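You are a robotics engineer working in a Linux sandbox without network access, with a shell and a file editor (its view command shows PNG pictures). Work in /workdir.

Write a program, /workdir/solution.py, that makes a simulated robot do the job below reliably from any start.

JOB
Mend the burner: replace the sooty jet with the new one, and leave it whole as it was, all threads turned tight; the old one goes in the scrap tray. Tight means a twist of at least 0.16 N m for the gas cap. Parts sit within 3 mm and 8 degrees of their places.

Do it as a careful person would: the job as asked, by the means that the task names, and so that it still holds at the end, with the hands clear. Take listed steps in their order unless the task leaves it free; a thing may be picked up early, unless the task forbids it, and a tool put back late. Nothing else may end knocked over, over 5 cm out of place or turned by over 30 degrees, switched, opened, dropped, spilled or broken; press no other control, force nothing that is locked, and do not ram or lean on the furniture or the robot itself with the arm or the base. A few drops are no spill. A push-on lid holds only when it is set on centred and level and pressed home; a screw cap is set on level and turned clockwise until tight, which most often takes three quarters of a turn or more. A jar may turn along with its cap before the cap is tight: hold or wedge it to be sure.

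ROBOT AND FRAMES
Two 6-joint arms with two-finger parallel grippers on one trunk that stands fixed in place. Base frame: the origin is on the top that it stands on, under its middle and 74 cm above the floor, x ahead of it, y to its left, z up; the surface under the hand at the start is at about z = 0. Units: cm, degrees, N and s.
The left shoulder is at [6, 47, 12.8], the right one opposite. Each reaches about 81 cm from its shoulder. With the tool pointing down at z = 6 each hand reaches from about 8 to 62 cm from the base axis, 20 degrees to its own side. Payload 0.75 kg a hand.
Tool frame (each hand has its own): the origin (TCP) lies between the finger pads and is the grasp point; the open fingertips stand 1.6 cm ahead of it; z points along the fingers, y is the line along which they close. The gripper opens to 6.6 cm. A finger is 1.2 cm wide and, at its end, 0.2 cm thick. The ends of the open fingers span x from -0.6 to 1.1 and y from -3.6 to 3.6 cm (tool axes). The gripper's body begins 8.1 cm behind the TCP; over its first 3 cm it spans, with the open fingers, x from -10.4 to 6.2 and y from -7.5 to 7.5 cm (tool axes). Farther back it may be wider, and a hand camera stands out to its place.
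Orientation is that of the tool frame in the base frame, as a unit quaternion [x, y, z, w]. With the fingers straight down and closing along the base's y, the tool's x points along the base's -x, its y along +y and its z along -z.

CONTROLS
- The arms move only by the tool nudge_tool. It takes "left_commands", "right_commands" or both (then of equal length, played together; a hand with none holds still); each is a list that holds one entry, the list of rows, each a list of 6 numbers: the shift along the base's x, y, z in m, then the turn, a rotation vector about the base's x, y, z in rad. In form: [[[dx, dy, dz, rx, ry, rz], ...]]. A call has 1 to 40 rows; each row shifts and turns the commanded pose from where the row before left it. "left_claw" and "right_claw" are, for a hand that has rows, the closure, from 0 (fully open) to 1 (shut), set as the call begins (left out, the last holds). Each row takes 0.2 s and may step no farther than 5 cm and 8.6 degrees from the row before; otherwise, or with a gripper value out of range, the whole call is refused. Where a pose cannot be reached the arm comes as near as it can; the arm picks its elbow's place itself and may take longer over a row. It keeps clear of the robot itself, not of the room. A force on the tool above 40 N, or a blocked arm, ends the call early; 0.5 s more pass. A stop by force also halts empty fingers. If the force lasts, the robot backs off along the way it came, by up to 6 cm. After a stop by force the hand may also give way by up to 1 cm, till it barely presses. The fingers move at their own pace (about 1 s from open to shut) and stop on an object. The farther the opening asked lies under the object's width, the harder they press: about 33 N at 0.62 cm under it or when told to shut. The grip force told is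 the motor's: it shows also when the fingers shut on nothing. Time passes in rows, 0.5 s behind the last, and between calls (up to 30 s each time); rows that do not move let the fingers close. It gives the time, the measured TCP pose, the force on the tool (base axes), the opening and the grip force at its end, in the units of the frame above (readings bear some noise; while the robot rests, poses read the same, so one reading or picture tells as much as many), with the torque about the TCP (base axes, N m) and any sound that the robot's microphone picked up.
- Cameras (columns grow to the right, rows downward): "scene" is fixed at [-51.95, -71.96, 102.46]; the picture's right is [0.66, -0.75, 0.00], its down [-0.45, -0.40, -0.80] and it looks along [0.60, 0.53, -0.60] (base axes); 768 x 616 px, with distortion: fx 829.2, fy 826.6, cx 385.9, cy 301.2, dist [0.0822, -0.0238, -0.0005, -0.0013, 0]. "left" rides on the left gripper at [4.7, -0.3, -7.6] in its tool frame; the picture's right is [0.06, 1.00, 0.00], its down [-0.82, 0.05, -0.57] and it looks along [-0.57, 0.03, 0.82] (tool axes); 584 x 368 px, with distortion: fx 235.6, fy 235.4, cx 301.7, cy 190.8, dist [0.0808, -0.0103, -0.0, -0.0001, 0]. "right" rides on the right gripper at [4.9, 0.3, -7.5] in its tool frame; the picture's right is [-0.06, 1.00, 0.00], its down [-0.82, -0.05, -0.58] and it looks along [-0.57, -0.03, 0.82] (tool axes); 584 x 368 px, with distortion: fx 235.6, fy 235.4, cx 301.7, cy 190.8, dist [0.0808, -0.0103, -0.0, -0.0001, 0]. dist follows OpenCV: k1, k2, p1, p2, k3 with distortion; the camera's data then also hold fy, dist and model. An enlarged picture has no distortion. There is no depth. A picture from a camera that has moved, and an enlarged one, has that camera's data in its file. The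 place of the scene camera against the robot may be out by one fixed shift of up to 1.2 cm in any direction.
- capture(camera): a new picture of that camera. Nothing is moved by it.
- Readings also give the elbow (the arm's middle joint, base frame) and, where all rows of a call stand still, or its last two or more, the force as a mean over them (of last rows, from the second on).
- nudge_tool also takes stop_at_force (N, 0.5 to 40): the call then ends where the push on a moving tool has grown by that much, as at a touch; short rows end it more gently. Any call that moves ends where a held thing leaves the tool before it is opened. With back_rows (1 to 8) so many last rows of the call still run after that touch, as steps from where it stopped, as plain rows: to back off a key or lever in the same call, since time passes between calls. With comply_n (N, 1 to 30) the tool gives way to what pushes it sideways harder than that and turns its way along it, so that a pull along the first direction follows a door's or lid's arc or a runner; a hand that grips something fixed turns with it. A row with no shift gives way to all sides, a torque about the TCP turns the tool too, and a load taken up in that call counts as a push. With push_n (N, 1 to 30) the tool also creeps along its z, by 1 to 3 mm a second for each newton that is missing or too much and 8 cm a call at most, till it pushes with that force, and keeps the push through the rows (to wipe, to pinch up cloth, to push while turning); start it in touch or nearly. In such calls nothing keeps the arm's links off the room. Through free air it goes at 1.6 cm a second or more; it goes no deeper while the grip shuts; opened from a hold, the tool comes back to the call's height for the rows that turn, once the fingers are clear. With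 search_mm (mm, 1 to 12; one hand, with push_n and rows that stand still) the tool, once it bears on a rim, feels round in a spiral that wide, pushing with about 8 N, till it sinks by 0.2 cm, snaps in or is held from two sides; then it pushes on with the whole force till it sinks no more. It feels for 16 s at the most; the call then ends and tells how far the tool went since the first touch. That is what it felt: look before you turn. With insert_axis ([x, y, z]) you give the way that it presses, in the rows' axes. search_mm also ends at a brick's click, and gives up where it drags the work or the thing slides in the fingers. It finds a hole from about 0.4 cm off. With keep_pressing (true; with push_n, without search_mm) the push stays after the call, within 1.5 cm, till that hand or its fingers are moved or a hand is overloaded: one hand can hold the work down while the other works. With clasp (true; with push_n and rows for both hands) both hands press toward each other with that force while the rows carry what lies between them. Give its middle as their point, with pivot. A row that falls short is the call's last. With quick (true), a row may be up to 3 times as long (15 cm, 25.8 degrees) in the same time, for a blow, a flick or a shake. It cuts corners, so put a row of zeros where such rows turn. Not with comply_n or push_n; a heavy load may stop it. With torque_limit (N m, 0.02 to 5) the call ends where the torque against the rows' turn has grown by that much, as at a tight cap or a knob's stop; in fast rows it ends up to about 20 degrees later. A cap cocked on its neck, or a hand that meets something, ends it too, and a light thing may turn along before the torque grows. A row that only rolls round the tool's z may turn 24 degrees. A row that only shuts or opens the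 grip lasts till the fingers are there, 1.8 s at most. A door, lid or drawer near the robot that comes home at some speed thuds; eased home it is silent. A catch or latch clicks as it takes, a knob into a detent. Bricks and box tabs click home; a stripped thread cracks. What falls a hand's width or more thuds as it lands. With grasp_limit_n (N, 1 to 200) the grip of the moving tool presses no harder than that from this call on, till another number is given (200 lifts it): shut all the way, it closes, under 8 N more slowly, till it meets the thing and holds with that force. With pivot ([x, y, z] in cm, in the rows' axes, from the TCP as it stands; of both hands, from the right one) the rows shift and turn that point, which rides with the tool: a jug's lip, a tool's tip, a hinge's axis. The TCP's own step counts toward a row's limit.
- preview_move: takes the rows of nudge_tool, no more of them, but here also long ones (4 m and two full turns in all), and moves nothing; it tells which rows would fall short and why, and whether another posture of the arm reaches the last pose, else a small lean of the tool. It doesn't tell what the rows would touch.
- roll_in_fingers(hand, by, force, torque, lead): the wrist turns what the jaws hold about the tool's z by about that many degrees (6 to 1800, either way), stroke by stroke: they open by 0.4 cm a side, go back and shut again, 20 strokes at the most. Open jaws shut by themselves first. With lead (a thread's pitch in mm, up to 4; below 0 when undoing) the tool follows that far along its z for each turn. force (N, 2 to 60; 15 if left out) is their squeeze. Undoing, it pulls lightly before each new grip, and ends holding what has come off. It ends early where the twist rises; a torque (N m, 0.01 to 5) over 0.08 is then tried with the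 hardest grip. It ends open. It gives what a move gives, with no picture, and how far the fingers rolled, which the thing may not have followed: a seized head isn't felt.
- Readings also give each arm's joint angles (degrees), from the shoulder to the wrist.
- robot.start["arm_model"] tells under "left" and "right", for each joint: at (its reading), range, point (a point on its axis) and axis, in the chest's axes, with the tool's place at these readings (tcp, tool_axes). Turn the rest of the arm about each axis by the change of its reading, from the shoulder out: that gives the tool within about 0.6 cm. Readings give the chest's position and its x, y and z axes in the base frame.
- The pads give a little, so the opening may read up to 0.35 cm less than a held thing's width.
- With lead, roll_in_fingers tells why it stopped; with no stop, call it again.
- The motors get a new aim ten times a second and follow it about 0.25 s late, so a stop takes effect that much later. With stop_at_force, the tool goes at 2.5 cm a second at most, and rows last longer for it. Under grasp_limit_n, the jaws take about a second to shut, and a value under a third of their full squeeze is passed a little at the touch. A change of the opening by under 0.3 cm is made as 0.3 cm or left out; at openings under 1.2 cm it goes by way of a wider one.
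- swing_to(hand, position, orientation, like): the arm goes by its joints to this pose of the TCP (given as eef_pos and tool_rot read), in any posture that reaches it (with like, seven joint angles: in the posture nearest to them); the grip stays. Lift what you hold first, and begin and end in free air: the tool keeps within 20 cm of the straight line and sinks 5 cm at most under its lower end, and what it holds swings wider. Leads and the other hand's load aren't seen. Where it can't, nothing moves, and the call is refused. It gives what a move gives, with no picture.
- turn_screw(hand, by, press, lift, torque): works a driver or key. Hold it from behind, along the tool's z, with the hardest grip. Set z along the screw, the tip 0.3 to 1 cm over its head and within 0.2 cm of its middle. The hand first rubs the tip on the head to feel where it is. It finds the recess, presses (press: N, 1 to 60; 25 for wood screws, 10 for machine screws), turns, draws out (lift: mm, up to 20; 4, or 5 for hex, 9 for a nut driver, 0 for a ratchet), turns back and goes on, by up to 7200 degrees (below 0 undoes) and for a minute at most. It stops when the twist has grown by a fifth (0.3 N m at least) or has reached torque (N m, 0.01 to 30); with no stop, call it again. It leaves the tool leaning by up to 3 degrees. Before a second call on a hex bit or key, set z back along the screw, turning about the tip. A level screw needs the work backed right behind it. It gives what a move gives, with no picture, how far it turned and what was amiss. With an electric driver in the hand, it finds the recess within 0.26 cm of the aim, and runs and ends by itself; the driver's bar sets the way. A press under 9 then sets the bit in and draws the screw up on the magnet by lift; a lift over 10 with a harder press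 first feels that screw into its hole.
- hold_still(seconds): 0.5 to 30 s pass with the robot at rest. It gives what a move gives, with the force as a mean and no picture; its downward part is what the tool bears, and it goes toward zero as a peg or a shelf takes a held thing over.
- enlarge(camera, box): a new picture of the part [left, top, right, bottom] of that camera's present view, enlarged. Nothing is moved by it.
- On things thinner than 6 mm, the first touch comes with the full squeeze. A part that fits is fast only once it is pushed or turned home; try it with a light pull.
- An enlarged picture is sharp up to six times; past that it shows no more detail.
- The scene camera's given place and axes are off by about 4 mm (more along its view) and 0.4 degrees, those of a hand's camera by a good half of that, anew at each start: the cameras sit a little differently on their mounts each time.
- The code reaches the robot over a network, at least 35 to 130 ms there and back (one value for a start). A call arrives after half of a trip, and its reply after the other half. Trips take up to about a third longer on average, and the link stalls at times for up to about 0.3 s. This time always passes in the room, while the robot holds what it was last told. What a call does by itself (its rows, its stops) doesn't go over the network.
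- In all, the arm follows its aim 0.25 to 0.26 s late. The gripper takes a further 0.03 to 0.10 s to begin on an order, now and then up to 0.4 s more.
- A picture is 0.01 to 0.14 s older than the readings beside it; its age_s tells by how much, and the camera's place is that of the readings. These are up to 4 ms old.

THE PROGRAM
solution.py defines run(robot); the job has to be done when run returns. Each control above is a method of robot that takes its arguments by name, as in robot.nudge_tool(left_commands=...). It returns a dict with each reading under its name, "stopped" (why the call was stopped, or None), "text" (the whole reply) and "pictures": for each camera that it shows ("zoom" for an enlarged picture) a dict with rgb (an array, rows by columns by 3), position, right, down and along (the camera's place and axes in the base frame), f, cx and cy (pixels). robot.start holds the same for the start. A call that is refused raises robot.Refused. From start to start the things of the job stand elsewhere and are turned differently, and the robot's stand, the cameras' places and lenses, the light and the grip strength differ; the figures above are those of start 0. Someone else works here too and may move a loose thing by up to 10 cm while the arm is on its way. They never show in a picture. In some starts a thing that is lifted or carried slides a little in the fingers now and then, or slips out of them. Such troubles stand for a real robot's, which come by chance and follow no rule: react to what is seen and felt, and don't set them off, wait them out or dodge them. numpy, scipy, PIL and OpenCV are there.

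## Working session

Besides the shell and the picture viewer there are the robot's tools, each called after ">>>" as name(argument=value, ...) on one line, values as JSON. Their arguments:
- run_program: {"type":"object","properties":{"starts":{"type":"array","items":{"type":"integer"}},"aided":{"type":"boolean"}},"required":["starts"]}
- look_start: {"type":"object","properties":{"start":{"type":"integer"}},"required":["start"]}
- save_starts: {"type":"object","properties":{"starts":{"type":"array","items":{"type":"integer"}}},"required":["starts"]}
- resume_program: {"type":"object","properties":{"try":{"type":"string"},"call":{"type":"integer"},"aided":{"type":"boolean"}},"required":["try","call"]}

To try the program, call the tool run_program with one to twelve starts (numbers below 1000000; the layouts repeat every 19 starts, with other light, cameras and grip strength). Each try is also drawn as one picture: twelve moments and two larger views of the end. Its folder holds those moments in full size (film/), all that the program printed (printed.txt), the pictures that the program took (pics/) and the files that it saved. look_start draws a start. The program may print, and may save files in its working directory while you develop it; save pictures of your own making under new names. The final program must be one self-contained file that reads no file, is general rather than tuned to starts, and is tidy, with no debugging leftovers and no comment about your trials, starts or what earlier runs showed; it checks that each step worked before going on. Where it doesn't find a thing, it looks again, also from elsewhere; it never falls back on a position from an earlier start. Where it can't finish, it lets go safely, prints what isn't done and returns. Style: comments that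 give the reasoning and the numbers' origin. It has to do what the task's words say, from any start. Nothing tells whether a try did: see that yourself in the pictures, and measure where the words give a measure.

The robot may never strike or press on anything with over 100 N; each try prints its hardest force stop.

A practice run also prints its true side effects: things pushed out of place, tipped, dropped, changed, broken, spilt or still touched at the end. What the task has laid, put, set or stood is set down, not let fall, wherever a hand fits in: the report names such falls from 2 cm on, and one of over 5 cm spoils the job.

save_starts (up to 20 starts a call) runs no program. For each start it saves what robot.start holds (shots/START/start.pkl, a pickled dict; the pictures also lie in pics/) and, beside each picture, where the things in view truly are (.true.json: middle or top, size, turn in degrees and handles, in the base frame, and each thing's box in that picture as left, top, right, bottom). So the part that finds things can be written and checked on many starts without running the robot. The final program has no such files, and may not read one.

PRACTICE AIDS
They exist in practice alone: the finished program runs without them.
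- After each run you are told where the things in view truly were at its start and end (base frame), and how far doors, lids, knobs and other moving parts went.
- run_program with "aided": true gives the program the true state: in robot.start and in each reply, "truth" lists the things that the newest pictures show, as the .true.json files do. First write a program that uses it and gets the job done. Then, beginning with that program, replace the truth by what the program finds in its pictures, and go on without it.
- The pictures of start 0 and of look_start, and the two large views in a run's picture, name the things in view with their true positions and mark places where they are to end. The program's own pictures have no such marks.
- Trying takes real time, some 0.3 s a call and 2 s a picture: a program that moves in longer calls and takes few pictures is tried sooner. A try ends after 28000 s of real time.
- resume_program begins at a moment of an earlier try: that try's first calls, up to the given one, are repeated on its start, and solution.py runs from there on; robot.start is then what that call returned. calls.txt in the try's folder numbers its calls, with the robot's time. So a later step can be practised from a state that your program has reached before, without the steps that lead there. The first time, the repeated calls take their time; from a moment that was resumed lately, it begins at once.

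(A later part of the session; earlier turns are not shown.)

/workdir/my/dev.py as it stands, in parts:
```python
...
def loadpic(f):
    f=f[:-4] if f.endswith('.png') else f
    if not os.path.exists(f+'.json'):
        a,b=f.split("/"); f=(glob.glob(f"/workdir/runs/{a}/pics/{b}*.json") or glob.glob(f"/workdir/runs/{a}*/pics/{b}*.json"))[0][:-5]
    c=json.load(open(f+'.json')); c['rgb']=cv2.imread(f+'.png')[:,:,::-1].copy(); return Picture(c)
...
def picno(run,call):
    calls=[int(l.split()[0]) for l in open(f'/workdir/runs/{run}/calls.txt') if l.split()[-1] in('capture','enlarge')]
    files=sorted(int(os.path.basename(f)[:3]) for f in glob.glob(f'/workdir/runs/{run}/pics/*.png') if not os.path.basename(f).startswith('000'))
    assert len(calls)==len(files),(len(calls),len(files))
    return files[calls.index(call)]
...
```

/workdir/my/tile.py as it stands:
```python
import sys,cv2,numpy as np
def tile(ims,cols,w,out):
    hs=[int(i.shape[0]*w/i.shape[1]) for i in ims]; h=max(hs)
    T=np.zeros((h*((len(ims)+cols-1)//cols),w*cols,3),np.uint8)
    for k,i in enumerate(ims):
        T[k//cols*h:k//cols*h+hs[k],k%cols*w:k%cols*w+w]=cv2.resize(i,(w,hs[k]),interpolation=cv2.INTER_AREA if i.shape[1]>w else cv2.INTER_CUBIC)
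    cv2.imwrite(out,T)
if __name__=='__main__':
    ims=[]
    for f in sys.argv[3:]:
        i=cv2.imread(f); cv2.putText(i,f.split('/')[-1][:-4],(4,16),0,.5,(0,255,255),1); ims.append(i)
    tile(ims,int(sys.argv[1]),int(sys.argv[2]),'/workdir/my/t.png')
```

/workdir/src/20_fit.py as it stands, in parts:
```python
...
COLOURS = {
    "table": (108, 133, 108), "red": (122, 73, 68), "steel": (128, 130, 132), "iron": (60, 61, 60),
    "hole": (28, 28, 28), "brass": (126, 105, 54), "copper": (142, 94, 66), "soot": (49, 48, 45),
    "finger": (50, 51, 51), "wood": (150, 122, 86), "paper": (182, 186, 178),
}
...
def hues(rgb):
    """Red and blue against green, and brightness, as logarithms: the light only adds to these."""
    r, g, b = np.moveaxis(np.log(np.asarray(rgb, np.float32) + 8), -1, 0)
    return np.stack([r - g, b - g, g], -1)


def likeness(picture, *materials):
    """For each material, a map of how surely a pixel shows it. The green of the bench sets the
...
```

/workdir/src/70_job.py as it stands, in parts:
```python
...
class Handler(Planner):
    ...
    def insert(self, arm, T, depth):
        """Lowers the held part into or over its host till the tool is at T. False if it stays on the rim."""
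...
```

>>> run_program(starts=[61,62,63,64,65,66,67,68,69,70], aided=true)

```text
start 61: the program ran to its end; ended at 817 s after 421 calls; force stops 0; side effects: none; picture: runs/034_start61/film.png
truly, at the start (base frame, cm): new jet middle [27.9, -34.2, 0.6], turned 101.0 degrees; gas cap middle [22.0, -13.0, 15.8], turned -90.0 degrees; scrap tray top [22.0, 23.0, 0.4], turned -90.0 degrees; leaflet middle [57.2, -23.5, 13.3], turned -81.0 degrees; scrap tray middle [22.0, 23.0, 1.4], turned -90.0 degrees
truly, at the end (base frame, cm): gas cap middle [22.0, -13.0, 15.8], turned 89.0 degrees; sooty jet middle [21.9, 22.8, 1.0], turned -5.0 degrees; scrap tray top [22.0, 23.0, 0.4], turned -90.0 degrees; scrap tray middle [22.0, 23.0, 1.4], turned -90.0 degrees; leaflet middle [57.2, -23.5, 13.3], turned -81.0 degrees
truly, parts that move: ball valve lever turns from 90 (shut) to 0 (open) degrees: 0 at the start, 0 to 0 on the way, 0 at the end
The burner is mended, and the sooty jet lies in the scrap tray.

start 62: the program ran to its end; ended at 752 s after 402 calls; force stops 0; side effects: none; picture: runs/034_start62/film.png
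truly, at the start (base frame, cm): new jet middle [20.7, -24.9, 0.6], turned 25.0 degrees; gas cap middle [22.0, -13.0, 15.8], turned -90.0 degrees; scrap tray top [22.0, 23.0, 0.4], turned -90.0 degrees; scrap tray middle [22.0, 23.0, 1.4], turned -90.0 degrees; leaflet middle [60.4, -12.5, 13.3], turned -94.0 degrees
truly, at the end (base frame, cm): gas cap middle [22.0, -13.0, 15.8], turned -151.0 degrees; sooty jet middle [21.9, 23.0, 1.0], turned -3.0 degrees; scrap tray top [22.0, 23.0, 0.4], turned -90.0 degrees; scrap tray middle [22.0, 23.0, 1.4], turned -90.0 degrees
truly, parts that move: ball valve lever turns from 90 (shut) to 0 (open) degrees: 0 at the start, 0 to 0 on the way, 0 at the end
The burner is mended, and the sooty jet lies in the scrap tray.

start 63: the program ran to its end; ended at 469 s after 221 calls; force stops 0; side effects: none; picture: runs/034_start63/film.png
truly, at the start (base frame, cm): new jet middle [10.7, -13.2, 0.6], turned -139.0 degrees; gas cap middle [27.0, 2.0, 15.8], turned -90.0 degrees; scrap tray top [27.0, 38.0, 0.4], turned -90.0 degrees; scrap tray middle [27.0, 38.0, 1.4], turned -90.0 degrees; leaflet middle [58.7, -0.1, 13.3], turned -70.0 degrees
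truly, at the end (base frame, cm): new jet middle [10.7, -13.2, 0.6], turned -139.0 degrees; gas filter middle [29.1, 0.1, 1.4], turned 2.0 degrees; gas cap middle [9.1, 18.3, 3.1], turned 155.0 degrees; sooty jet middle [27.0, 2.0, 12.8], turned -90.0 degrees; scrap tray top [27.0, 38.0, 0.4], turned -90.0 degrees; scrap tray middle [27.0, 38.0, 1.4], turned -90.0 degrees
truly, parts that move: ball valve lever turns from 90 (shut) to 0 (open) degrees: 0 at the start, 0 to 0 on the way, 0 at the end
Stopped because no grasp takes the gas filter from where it is to where it should go. Not done: stand the filter in the rack; lay the sooty jet in the scrap tray; fit the new jet; fit the filter; screw the gas cap on tight; check the scrap tray.

start 64: the program ran to its end; ended at 327 s after 183 calls; force stops 0; side effects: none; picture: runs/034_start64/film.png
truly, at the start (base frame, cm): new jet middle [23.8, -16.6, 0.6], turned -12.0 degrees; gas cap middle [22.0, -3.0, 15.8], turned -90.0 degrees; scrap tray top [22.0, 33.0, 0.4], turned -90.0 degrees; leaflet middle [50.3, -7.2, 13.3], turned -80.0 degrees; scrap tray middle [22.0, 33.0, 1.4], turned -90.0 degrees
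truly, at the end (base frame, cm): new jet middle [23.8, -16.6, 0.6], turned -12.0 degrees; gas filter middle [22.0, -3.0, 15.7], turned -90.0 degrees; gas cap middle [65.6, -66.5, 1.6], turned -24.0 degrees; sooty jet middle [22.0, -3.0, 12.8], turned -90.0 degrees; scrap tray middle [22.0, 33.0, 1.4], turned -90.0 degrees
truly, parts that move: ball valve lever turns from 90 (shut) to 0 (open) degrees: 0 at the start, 0 to 0 on the way, -0 at the end
Stopped because the gas cap is not to be found. Not done: take the gas cap off; stand the filter in the rack; lay the sooty jet in the scrap tray; fit the new jet; fit the filter; screw the gas cap on tight; check the scrap tray.

start 65: the program ran to its end; ended at 794 s after 327 calls; force stops 6, the hardest at 49 N; side effects: none; picture: runs/034_start65/film.png
truly, at the start (base frame, cm): new jet middle [13.1, -28.0, 0.6], turned -112.0 degrees; gas cap middle [27.0, 2.0, 15.8], turned -90.0 degrees; scrap tray top [27.0, 38.0, 0.4], turned -90.0 degrees; scrap tray middle [27.0, 38.0, 1.4], turned -90.0 degrees
truly, at the end (base frame, cm): new jet middle [13.1, -28.0, 0.6], turned -112.0 degrees; gas filter middle [27.3, -0.8, 1.4], turned -51.0 degrees; gas cap middle [9.2, 18.0, 3.1], turned -166.0 degrees; sooty jet middle [27.0, 2.0, 12.8], turned -90.0 degrees; scrap tray top [27.0, 38.0, 0.4], turned -90.0 degrees; scrap tray middle [27.0, 38.0, 1.4], turned -90.0 degrees
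Stopped because the gas filter could not be brought to its place. Not done: stand the filter in the rack; lay the sooty jet in the scrap tray; fit the new jet; fit the filter; screw the gas cap on tight; check the scrap tray.

start 66: the program ran to its end; ended at 843 s after 439 calls; force stops 0; side effects: none; picture: runs/034_start66/film.png
truly, at the start (base frame, cm): new jet middle [34.0, -14.3, 0.6], turned -148.0 degrees; gas cap middle [27.0, -3.0, 15.8], turned -90.0 degrees; scrap tray top [27.0, 33.0, 0.4], turned -90.0 degrees; leaflet middle [52.9, -1.4, 13.3], turned -100.0 degrees; scrap tray middle [27.0, 33.0, 1.4], turned -90.0 degrees
truly, at the end (base frame, cm): gas cap middle [27.0, -3.0, 15.8], turned 38.0 degrees; sooty jet middle [26.9, 33.1, 1.0], turned 94.0 degrees; scrap tray top [27.0, 33.0, 0.4], turned -90.0 degrees; scrap tray middle [27.0, 33.0, 1.4], turned -90.0 degrees
truly, parts that move: ball valve lever turns from 90 (shut) to 0 (open) degrees: 0 at the start, 0 to 0 on the way, 0 at the end
The burner is mended, and the sooty jet lies in the scrap tray.

start 67: the program ran to its end; ended at 851 s after 424 calls; force stops 0; side effects: none; picture: runs/034_start67/film.png
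truly, at the start (base frame, cm): new jet middle [38.5, 4.4, 0.6], turned -57.0 degrees; gas cap middle [27.0, 2.0, 15.8], turned -90.0 degrees; scrap tray top [27.0, 38.0, 0.4], turned -90.0 degrees; scrap tray middle [27.0, 38.0, 1.4], turned -90.0 degrees; leaflet middle [63.2, 4.8, 13.3], turned -92.0 degrees
truly, at the end (base frame, cm): gas cap middle [27.0, 2.0, 15.8], turned 10.0 degrees; sooty jet middle [26.9, 38.3, 1.0], turned -99.0 degrees; scrap tray top [27.0, 38.0, 0.4], turned -90.0 degrees; scrap tray middle [27.0, 38.0, 1.4], turned -90.0 degrees
truly, parts that move: ball valve lever turns from 90 (shut) to 0 (open) degrees: 0 at the start, 0 to 0 on the way, 0 at the end
The burner is mended, and the sooty jet lies in the scrap tray.

start 68: the program ran to its end; ended at 304 s after 171 calls; force stops 0; side effects: gas cap on the floor; picture: runs/034_start68/film.png
truly, at the start (base frame, cm): new jet middle [16.9, 0.9, 0.6], turned 80.0 degrees; gas cap middle [27.0, 2.0, 15.8], turned -90.0 degrees; scrap tray top [27.0, 38.0, 0.4], turned -90.0 degrees; scrap tray middle [27.0, 38.0, 1.4], turned -90.0 degrees
truly, at the end (base frame, cm): new jet middle [16.9, 0.9, 0.6], turned 80.0 degrees; gas filter middle [27.0, 2.0, 15.7], turned -90.0 degrees; gas cap middle [-44.3, -53.7, -72.4], turned 130.0 degrees; sooty jet middle [27.0, 2.0, 12.8], turned -90.0 degrees; scrap tray top [27.0, 38.0, 0.4], turned -90.0 degrees; scrap tray middle [27.0, 38.0, 1.4], turned -90.0 degrees
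truly, parts that move: ball valve lever turns from 90 (shut) to 0 (open) degrees: 0 at the start, 0 to 0 on the way, 0 at the end
Stopped because the gas cap is not to be found. Not done: take the gas cap off; stand the filter in the rack; lay the sooty jet in the scrap tray; fit the new jet; fit the filter; screw the gas cap on tight; check the scrap tray.

start 69: the program ran to its end; ended at 979 s after 502 calls; force stops 0; side effects: none; picture: runs/034_start69/film.png
truly, at the start (base frame, cm): new jet middle [9.3, -15.1, 0.6], turned 160.0 degrees; gas cap middle [22.0, -13.0, 15.8], turned -90.0 degrees; scrap tray top [22.0, 23.0, 0.4], turned -90.0 degrees; leaflet middle [52.6, -16.8, 13.3], turned -91.0 degrees; scrap tray middle [22.0, 23.0, 1.4], turned -90.0 degrees
truly, at the end (base frame, cm): gas cap middle [22.0, -13.0, 15.8], turned 100.0 degrees; sooty jet middle [22.1, 22.9, 1.0], turned 5.0 degrees; scrap tray top [22.0, 23.0, 0.4], turned -90.0 degrees; scrap tray middle [22.0, 23.0, 1.4], turned -90.0 degrees; leaflet middle [52.9, -16.8, 13.3], turned -92.0 degrees
truly, parts that move: ball valve lever turns from 90 (shut) to 0 (open) degrees: 0 at the start, 0 to 0 on the way, 0 at the end
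The burner is mended, and the sooty jet lies in the scrap tray.

start 70: the program ran to its end; ended at 603 s after 284 calls; force stops 0; side effects: none; picture: runs/034_start70/film.png
truly, at the start (base frame, cm): new jet middle [15.6, -13.1, 0.6], turned 36.0 degrees; gas cap middle [22.0, -3.0, 15.8], turned -90.0 degrees; scrap tray top [22.0, 33.0, 0.4], turned -90.0 degrees; leaflet middle [49.3, -6.4, 13.3], turned -107.0 degrees; scrap tray middle [22.0, 33.0, 1.4], turned -90.0 degrees; ball valve lever middle [63.2, -57.0, 4.8], turned to 0.0 degrees (shut 90.0, open 0.0)
truly, at the end (base frame, cm): new jet middle [15.6, -13.1, 0.6], turned 36.0 degrees; gas filter middle [21.4, -10.6, 1.1], turned -122.0 degrees; gas cap middle [45.5, 35.9, 3.1], turned -85.0 degrees; sooty jet middle [22.0, -3.0, 12.8], turned -90.0 degrees; scrap tray middle [22.0, 33.0, 1.4], turned -90.0 degrees; ball valve lever middle [63.2, -57.0, 4.8], turned to 0.0 degrees (shut 90.0, open 0.0)
truly, parts that move: ball valve lever turns from 90 (shut) to 0 (open) degrees: 0 at the start, 0 to 0 on the way, 0 at the end
Stopped because the gas filter is not to be found. Not done: stand the filter in the rack; lay the sooty jet in the scrap tray; fit the new jet; fit the filter; screw the gas cap on tight; check the scrap tray.
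```

```bash
cd /workdir && python3 my/sum.py runs/034_start65 | cut -c1-190 | head -44; grep -A3 DROP runs/034_*/log.txt | grep -E "DROP" | wc -l; sed -n '/DROP gas filter/,$p' runs/034_start70/log.txt | grep -E "fit|truth gas f" | cut -c1-140 | head -30
```

```text
===== runs/034_start65
  90.9 #53 SNAP survey
 183.1 #88 DROP gas cap [19.34  6.38 19.66]
 184.8 #89     nudge l 2 {'left_claw': 0.39} F [-1.  2. -1.] Tz 0.06 op 4.06  heard: thud
 187.5 #91     hold_ l 0 {'seconds': 0.5} F [-1.  1. -1.] Tz 0.04 op 0.0 
 188.4 #92 > find_again gas cap
 188.4 #92 > seek gas cap
 194.8 #98   grasp left slant -90 spread 1.80 lean 15 side 15 [-68.  16. 111.  -9.  41. 120.] STAGE
 293.6 #139 DROP gas filter [29.6  -1.55 19.85]
 295.6 #140     nudge r 2 {'right_claw': 0.63} F [ -5. -10.  -6.] Tz 0.01 op 2.42  heard: thud
 298.2 #142     hold_ r 0 {'seconds': 0.5} F [1. 3. 2.] Tz 0.03 op 0.0 
 299.0 #143 > find_again gas filter
 299.0 #143 > seek gas filter
 306.4 #149   fit34 FILTER sup 0.75 at [27.82 -1.08  1.42] moved [0.22 0.52 0.14]
 306.4 #149   grasp right slant -45 spread 1.40 lean 44 side 0 [ 76.  24. 110. -69.  33. 100.] 
 317.7 #152   fit35 FILTER sup 0.56 at [27.48 -1.2   1.49] moved [-0.34 -0.12  0.07]
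 317.7 #152 > find_again gas filter
 317.7 #152 > seek gas filter
 329.1 #158   fit36 FILTER sup 0.70 at [28.02 -1.1   1.19] moved [ 0.02  0.1  -0.09]
 329.1 #158   grasp right slant 45 spread 0.80 lean 45 side -0 [ 77.  24. 112. -74.  34. -73.] 
 359.0 #165     nudge r 16  F [-1. -4.  2.] Tz 0.05 op 2.42 STOP  16 : the force on the tool passed its limit at 40 N (the readings are from after the stop)
 362.5 #167 > find_again gas filter
 362.5 #167 > seek gas filter
 372.4 #173   fit38 FILTER sup 0.71 at [27.7  -1.    1.36] moved [0.1  0.2  0.08]
 372.4 #173   grasp right slant -45 spread 0.80 lean 44 side 0 [ 76.  23. 112. -71.  31. 100.] 
 384.0 #176   fit39 FILTER sup 0.52 at [27.73 -0.92  1.31] moved [ 0.03  0.08 -0.05]
 384.0 #176 > find_again gas filter
 384.0 #176 > seek gas filter
 395.7 #182   fit40 FILTER sup 0.67 at [27.88 -0.99  1.15] moved [ 0.28  0.21 -0.13]
 395.7 #182   grasp right slant -45 spread 0.65 lean 45 side 0 [ 76.  23. 112. -74.  31. 103.] 
 410.2 #185   fit41 FILTER sup 0.52 at [27.56 -1.04  1.36] moved [-0.34 -0.02  0.14]
 410.2 #185 > find_again gas filter
 410.2 #185 > seek gas filter
 421.5 #191   fit42 FILTER sup 0.69 at [27.89 -1.04  1.19] moved [-0.11  0.16 -0.1 ]
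 421.5 #191   grasp right slant -45 spread 0.65 lean 45 side 0 [ 76.  23. 112. -75.  31. 104.] 
 436.0 #194   fit43 FILTER sup 0.51 at [27.53 -1.05  1.36] moved [-0.37 -0.    0.14]
 436.0 #194 > find_again gas filter
 436.0 #194 > seek gas filter
 447.1 #200   fit44 FILTER sup 0.73 at [27.88 -0.98  1.14] moved [ 0.28  0.62 -0.15]
 447.1 #200   grasp right slant -45 spread 0.65 lean 45 side 0 [ 76.  23. 112. -74.  31. 103.] 
 460.9 #203   fit45 FILTER sup 0.48 at [27.49 -1.08  1.39] moved [-0.41 -0.07  0.17]
 460.9 #203 > find_again gas filter
 460.9 #203 > seek gas filter
 472.0 #209   fit46 FILTER sup 0.66 at [27.89 -0.99  1.14] moved [ 0.29  0.21 -0.14]
38
 269.7 #139     truth gas filter [22.4, -11.2, 1.3] -123.0 151
 271.1 #140     truth gas filter [21.4, -10.6, 1.1] -122.0 180
 281.4 #148   fit26 FILTER sup 0.18 at [19.31 -0.38  1.28] moved [-0.69  0.02 -0.01] rot [-0.  -3.  -0.1] z [ 1.   -0.    0.05] 1.2s
 287.2 #150   fit27 FILTER sup 0.27 at [19.74 -8.02  1.29] moved [0.14 0.38 0.01] rot [  1.5   0.9 -90.1] z [-0.   -1.   -0.03] 1.1s
 294.5 #154   fit28 FILTER sup 0.07 at [19.72 -4.8   1.29] moved [0.12 0.4  0.01] rot [  0.3   0.1 -89.6] z [ 0.01 -1.   -0.  ] 1.0s
 300.4 #156   fit29 FILTER sup 0.25 at [26.98  2.77  1.18] moved [ 0.58  1.17 -0.1 ] rot [ -5.5  -4.1 -87.8] z [ 0.04 -0.99  0.11] 1.2s
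 323.9 #170   fit30 FILTER sup 0.29 at [20.   -8.75  1.29] moved [-0.   -0.35  0.01] rot [ 2.3 -3.6 89.9] z [-0.    1.    0.07] 1.0s
 331.0 #172   fit31 FILTER sup 0.33 at [20.66 -3.85  1.56] moved [0.66 0.95 0.27] rot [  -2.9   -0.3 -176.7] z [-1.   -0.06  0.03] 1.0s
 340.9 #175   fit32 FILTER sup 0.26 at [22.67  2.08  1.19] moved [ 0.67  0.08 -0.1 ] rot [ -6.1  -1.  158.6] z [-0.93  0.36 -0.07] 1.1s
 361.0 #187   fit33 FILTER sup 0.35 at [19.98  2.17  1.28] moved [ 0.38  0.97 -0.01] rot [ -8.2   0.1 179.6] z [-1.    0.   -0.09] 1.1s
 367.0 #189   fit34 FILTER sup 0.27 at [27.24 -8.49  1.27] moved [ 0.84 -0.09 -0.02] rot [ 15.3  -6.9 178.4] z [-0.99  0.01  0.17] 1.1s
 373.3 #191   fit35 FILTER sup 0.28 at [19.7  -8.03  1.28] moved [ 0.1   0.37 -0.  ] rot [  0.9   1.5 -90.2] z [-0.   -1.   -0.03] 1.2s
 381.9 #195   fit36 FILTER sup 0.26 at [27.02  1.97  1.28] moved [ 0.62  0.37 -0.  ] rot [-0.5  0.3 90.1] z [-0.    1.   -0.01] 1.2s
 392.9 #198   fit37 FILTER sup 0.06 at [20.72 -2.54  1.7 ] moved [1.12 0.26 0.41] rot [ 69.   69.7 -69.1] z [-0.  0. -1.] 1.3s
 401.1 #202   fit38 FILTER sup 0.26 at [19.7   1.69  1.28] moved [ 0.1   0.09 -0.01] rot [ 4.4 -7.  89.8] z [-0.    0.99  0.13] 1.1s
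 415.6 #210   fit39 FILTER sup 0.16 at [24.14 -8.23  1.31] moved [-1.06  0.17  0.02] rot [  0.2   1.6 -31.4] z [ 0.85 -0.52 -0.03] 1.1s
 431.2 #218   fit40 FILTER sup 0.34 at [26.49 -8.73  1.29] moved [ 0.09 -0.33  0.  ] rot [ 3.5 -2.2 90. ] z [0.   1.   0.06] 1.2s
 444.0 #223   fit41 FILTER sup 0.26 at [26.3   2.05  1.34] moved [ 1.1  -0.35  0.05] rot [-1.4  2.2 89.2] z [ 0.01  1.   -0.04] 1.0s
 461.9 #233   fit42 FILTER sup 0.30 at [19.21 -8.51  1.27] moved [-0.79 -0.11 -0.01] rot [-0.7 -9.7 -1.5] z [ 0.99 -0.02  0.17] 1.3s
 470.1 #237   fit43 FILTER sup 0.32 at [26.48 -8.14  1.26] moved [ 0.08 -0.14 -0.02] rot [ 0.   6.7 -0.6] z [ 0.99 -0.01 -0.12] 1.0s
 484.6 #240   fit44 FILTER sup 0.12 at [21.3  -1.82  1.34] moved [ 1.3  -0.22  0.05] rot [   0.1   -0.4 -171.4] z [-0.99 -0.15 -0.  ] 1.0s
 504.9 #246   fit45 FILTER sup 0.26 at [27.24 -8.55  1.27] moved [ 0.84 -0.55 -0.02] rot [ 15.   -0.1 179.3] z [-0.99  0.    0.17] 1.2s
 516.3 #249   fit46 FILTER sup 0.22 at [21.42 -3.19  1.78] moved [ 1.42 -1.19  0.5 ] rot [ 68.9  69.7 -70.1] z [-0.02 -0.   -1.  ] 1.0s
 521.1 #251   fit47 FILTER sup 0.25 at [27.24  2.22  1.28] moved [ 0.44 -0.18 -0.  ] rot [ -14.6   -6.4 -179. ] z [-0.99 -0.    0.16] 1.1s
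 537.0 #256   fit48 FILTER sup 0.27 at [27.19 -8.55  1.26] moved [ 1.19 -0.15 -0.02] rot [ 11.5  -5.2 179.2] z [-0.99  0.    0.13] 1.0s
 548.1 #262   fit49 FILTER sup 0.29 at [26.59  2.39  1.25] moved [-0.21  1.19 -0.04] rot [ 0.3  7.9 -1.3] z [ 0.99 -0.02 -0.14] 1.1s
 555.2 #266   fit50 FILTER sup 0.27 at [27.34 -8.44  1.25] moved [ 0.94 -0.44 -0.04] rot [ 24.2  -0.1 178.2] z [-0.96  0.    0.27] 1.2s
 577.3 #274   fit51 FILTER sup 0.28 at [19.73  1.91  1.27] moved [-0.27 -0.09 -0.02] rot [-1.9  3.  90.3] z [-0.01  1.   -0.06] 0.9s
 592.0 #279   fit52 FILTER sup 0.27 at [27.12  2.45  1.28] moved [ 0.72  0.05 -0.  ] rot [  -1.7   -0.  -179.8] z [-1.   -0.    0.02] 1.0s
```

```bash
cd /workdir && export OMP_NUM_THREADS=1; grep -n -E "DROP gas filter|find_again gas f" runs/034_start70/log.txt | head -3; python3 - <<'E'
import sys; sys.path.insert(0,'my')
from dev import *
run='034_start70'
calls=[l.split() for l in open(f'runs/{run}/calls.txt')]
print([ (c[0],c[-1]) for c in calls[141:150]])
fs=[]
for n in range(143,149):
    if calls[n-1][-1] in('capture','enlarge') or calls[n][-1] in('capture','enlarge'):
        try: fs.append(glob.glob(f'runs/{run}/pics/{picno(run,n):03d}*.png')[0])
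        except ValueError: pass
print(fs)
os.system('python3 my/tile.py 3 600 '+' '.join(fs[-3:])+' runs/034_start65/fit034a_FILTER.jpg runs/034_start65/fit035a_FILTER.jpg runs/034_start65/fit037a_FILTER.jpg')
E
```

```text
240: 268.1 #138 DROP gas filter [ 25.18 -12.94  20.92]
247: 273.0 #142 > find_again gas filter
[('142', 'nudge_tool'), ('143', 'capture'), ('144', 'nudge_tool'), ('145', 'nudge_tool'), ('146', 'capture'), ('147', 'nudge_tool'), ('148', 'enlarge'), ('149', 'nudge_tool'), ('150', 'enlarge')]
['runs/034_start70/pics/170_scene.png', 'runs/034_start70/pics/173_right.png', 'runs/034_start70/pics/175_zoom.png']
```

View /workdir/my/t.png

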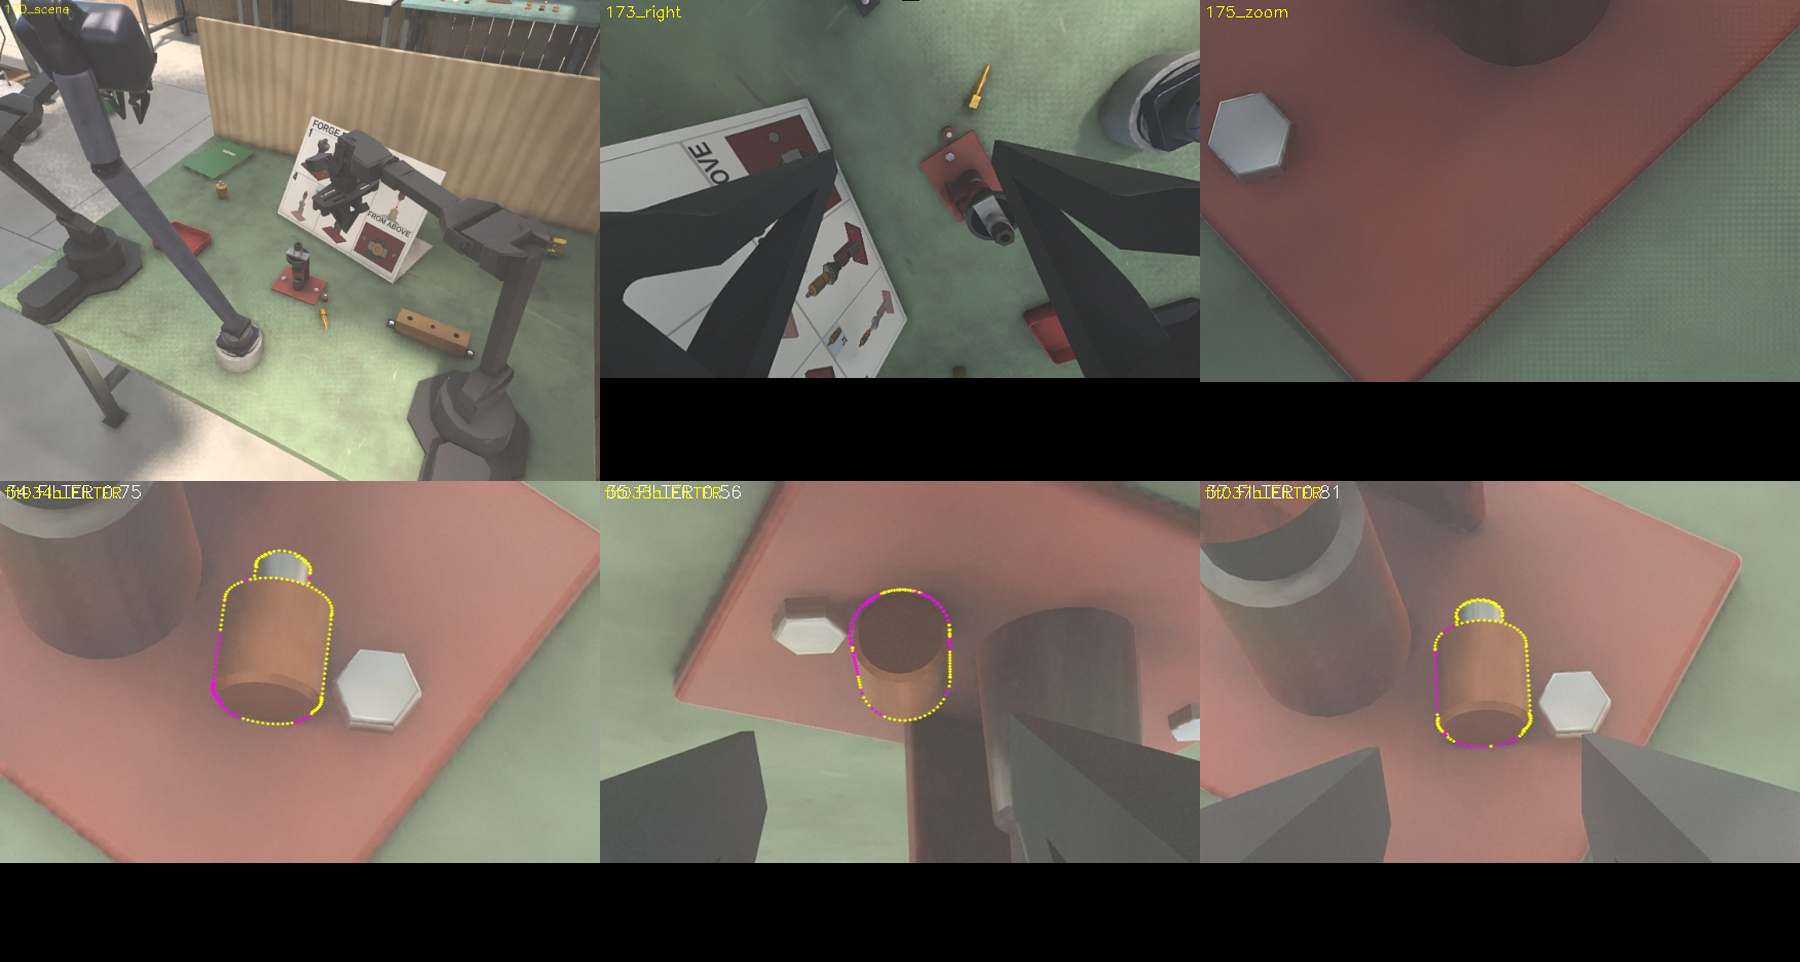

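```bash
cd /workdir && cat > my/slips.py <<'E'
import sys,re
n=0
for run in sys.argv[1:]:
    try: L=open(run+'/log.txt').read().split('\n')
    except: continue
    if not any('SNAP survey' in l for l in L): continue
    if any('DROP' in l for l in L) : continue
    n+=1; cur=None; t0=0
    for i,l in enumerate(L):
        m=re.search(r'> pick (.*)',l)
        if m: cur=m[1].strip()
        if "_claw': 1.0" in l: t0=float(l.split()[0])
        if 'left the tool' in l:
            tr=[re.search(r'\[.*?\]',x)[0] for x in L[max(0,i-12):i+25] if 'truth '+cur in x]
            print(run[5:],cur,'after',round(float(l.split()[0])-t0,1),tr[-4:])
print(n)
E
python3 my/slips.py runs/0[123]*_*
```

```text
016_start0 new jet after 6.6 []
018_start2 gas cap after 5.0 []
019_start12 gas cap after 6.8 ['[22.0, 5.6, 5.7]', '[21.7, 8.2, 1.6]', '[21.7, 8.2, 1.6]', '[21.7, 8.1, 2.4]']
020_start6 new jet after 6.0 ['[10.2, -14.6, 0.6]', '[10.2, -14.5, 1.3]', '[10.2, -14.5, 3.6]', '[27.0, 2.2, 18.8]']
027_start39 sooty jet after 3.3 ['[27.0, 2.0, 12.8]', '[27.0, 2.0, 12.8]', '[27.0, 2.0, 13.7]', '[26.9, 2.0, 19.6]']
033_start52 gas cap after 4.2 ['[22.0, -3.1, 17.4]', '[22.0, -3.0, 16.4]', '[22.1, -3.2, 17.2]', '[22.1, -3.2, 22.8]']
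033_start52 gas cap after 6.2 ['[40.2, -29.4, 5.6]', '[40.5, -28.3, 3.1]', '[40.6, -28.4, 3.1]', '[40.5, -28.4, 3.8]']
033_start53 new jet after 6.1 ['[8.4, -25.8, 0.6]', '[8.4, -25.8, 0.6]', '[8.3, -25.9, 1.4]', '[8.4, -25.8, 3.6]']
51
```

```bash
cd /workdir && export OMP_NUM_THREADS=1; cat my/off.py; ls my/*.py | tr '\n' ' '; cat > my/t47.py <<'E'
from dev import *
ims=[]
for f in sys.argv[1:]:
    p=loadpic(f); L=likeness(p,'copper','red')
    ims.append(np.hstack([p.rgb[:,:,::-1],cv2.cvtColor((255*L[0]).astype(np.uint8),cv2.COLOR_GRAY2BGR)]))
w=min(i.shape[1] for i in ims); cv2.imwrite('/workdir/my/t.png',np.vstack([cv2.resize(i,(1400,int(i.shape[0]*1400/i.shape[1]))) for i in ims]))
p=loadpic(sys.argv[1]); H=hues(p.smooth)
green=(H[...,0]<-.04)&(H[...,1]<-.08); H+=hues(COLOURS['table'])-np.median(H[green],0)
for n in('red','copper','wood','brass'): print(n,hues(COLOURS[n]))
for x,y in ((332,165),(345,172),(340,137),(337,132),(342,128)): print(x,y,H[y,x])
E
python3 my/t47.py runs/034_start70/pics/173_right.png runs/034_start70/pics/170_scene.png
```

```text
from dev import *
import dev
class Fake:
    Refused=RuntimeError
def job_at(run,tag):
    start=eval(open(f'/workdir/runs/{run}/snap_start.txt').read()); st=eval(open(f'/workdir/runs/{run}/snap_{tag}.txt').read())
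    for k,p in start['pictures'].items(): p['rgb']=np.zeros((368,584,3),np.uint8)
    r=Fake(); r.start=start; job=Job(r); job.sure=.15
    for t in job.things:
        T,p=st['things'][t.name]; t.pose=None if T is None else np.array(T); t.place=p and getattr(job,p)
    for a,d in zip(job.arms,st['arms']):
        for k,v in d.items(): setattr(a,k,np.array(v) if isinstance(v,list) else v)
        a.load=None; a.chain.set_errors(a.errors)
        if a.side==st['active']: job.active=a
    return job
def carry(job,part,goal):
    arm,T,op,place=job.choose_grasp(part,goal); arm.hold=inv(T)@part.pose; arm.load=part; arm.opening=part.width-.1
    depth=part.place.depth if part.place else 0
    arm.q=arm.meant=arm.chain.solve(shifted(T,(depth+3)*Z)); part.pose=arm.tool@arm.hold
    S=job.choose_setting(arm,place); q=arm.chain.solve(shifted(S,(place.depth+2.5)*Z))
    return arm,q
my/ba.py my/base0.py my/cam.py my/dbg.py my/dev.py my/e1.py my/e2.py my/e3.py my/e4.py my/e5.py my/e6.py my/e7.py my/e8.py my/e9.py my/mkresume.py my/model0.py my/mont.py my/mv.py my/off.py my/p1.py my/p10.py my/p11.py my/p12.py my/p13.py my/p14.py my/p15.py my/p16.py my/p17.py my/p18.py my/p19.py my/p2.py my/p20.py my/p3.py my/p4.py my/p5.py my/p6.py my/p7.py my/res.py my/slips.py my/sub.py my/sum.py my/t1.py my/t10.py my/t11.py my/t12.py my/t2.py my/t20.py my/t21.py my/t22.py my/t23.py my/t24.py my/t25.py my/t26.py my/t27.py my/t28.py my/t29.py my/t3.py my/t30.py my/t31.py my/t32.py my/t33.py my/t34.py my/t35.py my/t4.py my/t40.py my/t41.py my/t42.py my/t43.py my/t44.py my/t45.py my/t46.py my/t47.py my/t48.py my/t49.py my/t5.py my/t50.py my/t51.py my/t52.py my/t6.py my/t7.py my/t8.py my/t9.py my/tile.py red [ 0.473 -0.064  4.394]
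copper [ 0.386 -0.321  4.625]
wood [ 0.195 -0.324  4.868]
brass [ 0.17  -0.6    4.727]
332 165 [ 0.308 -0.096  4.548]
345 172 [ 0.203 -0.062  4.401]
340 137 [-0.057 -0.131  4.522]
337 132 [ 0.034 -0.097  4.96 ]
342 128 [ 0.127 -0.169  4.699]
```

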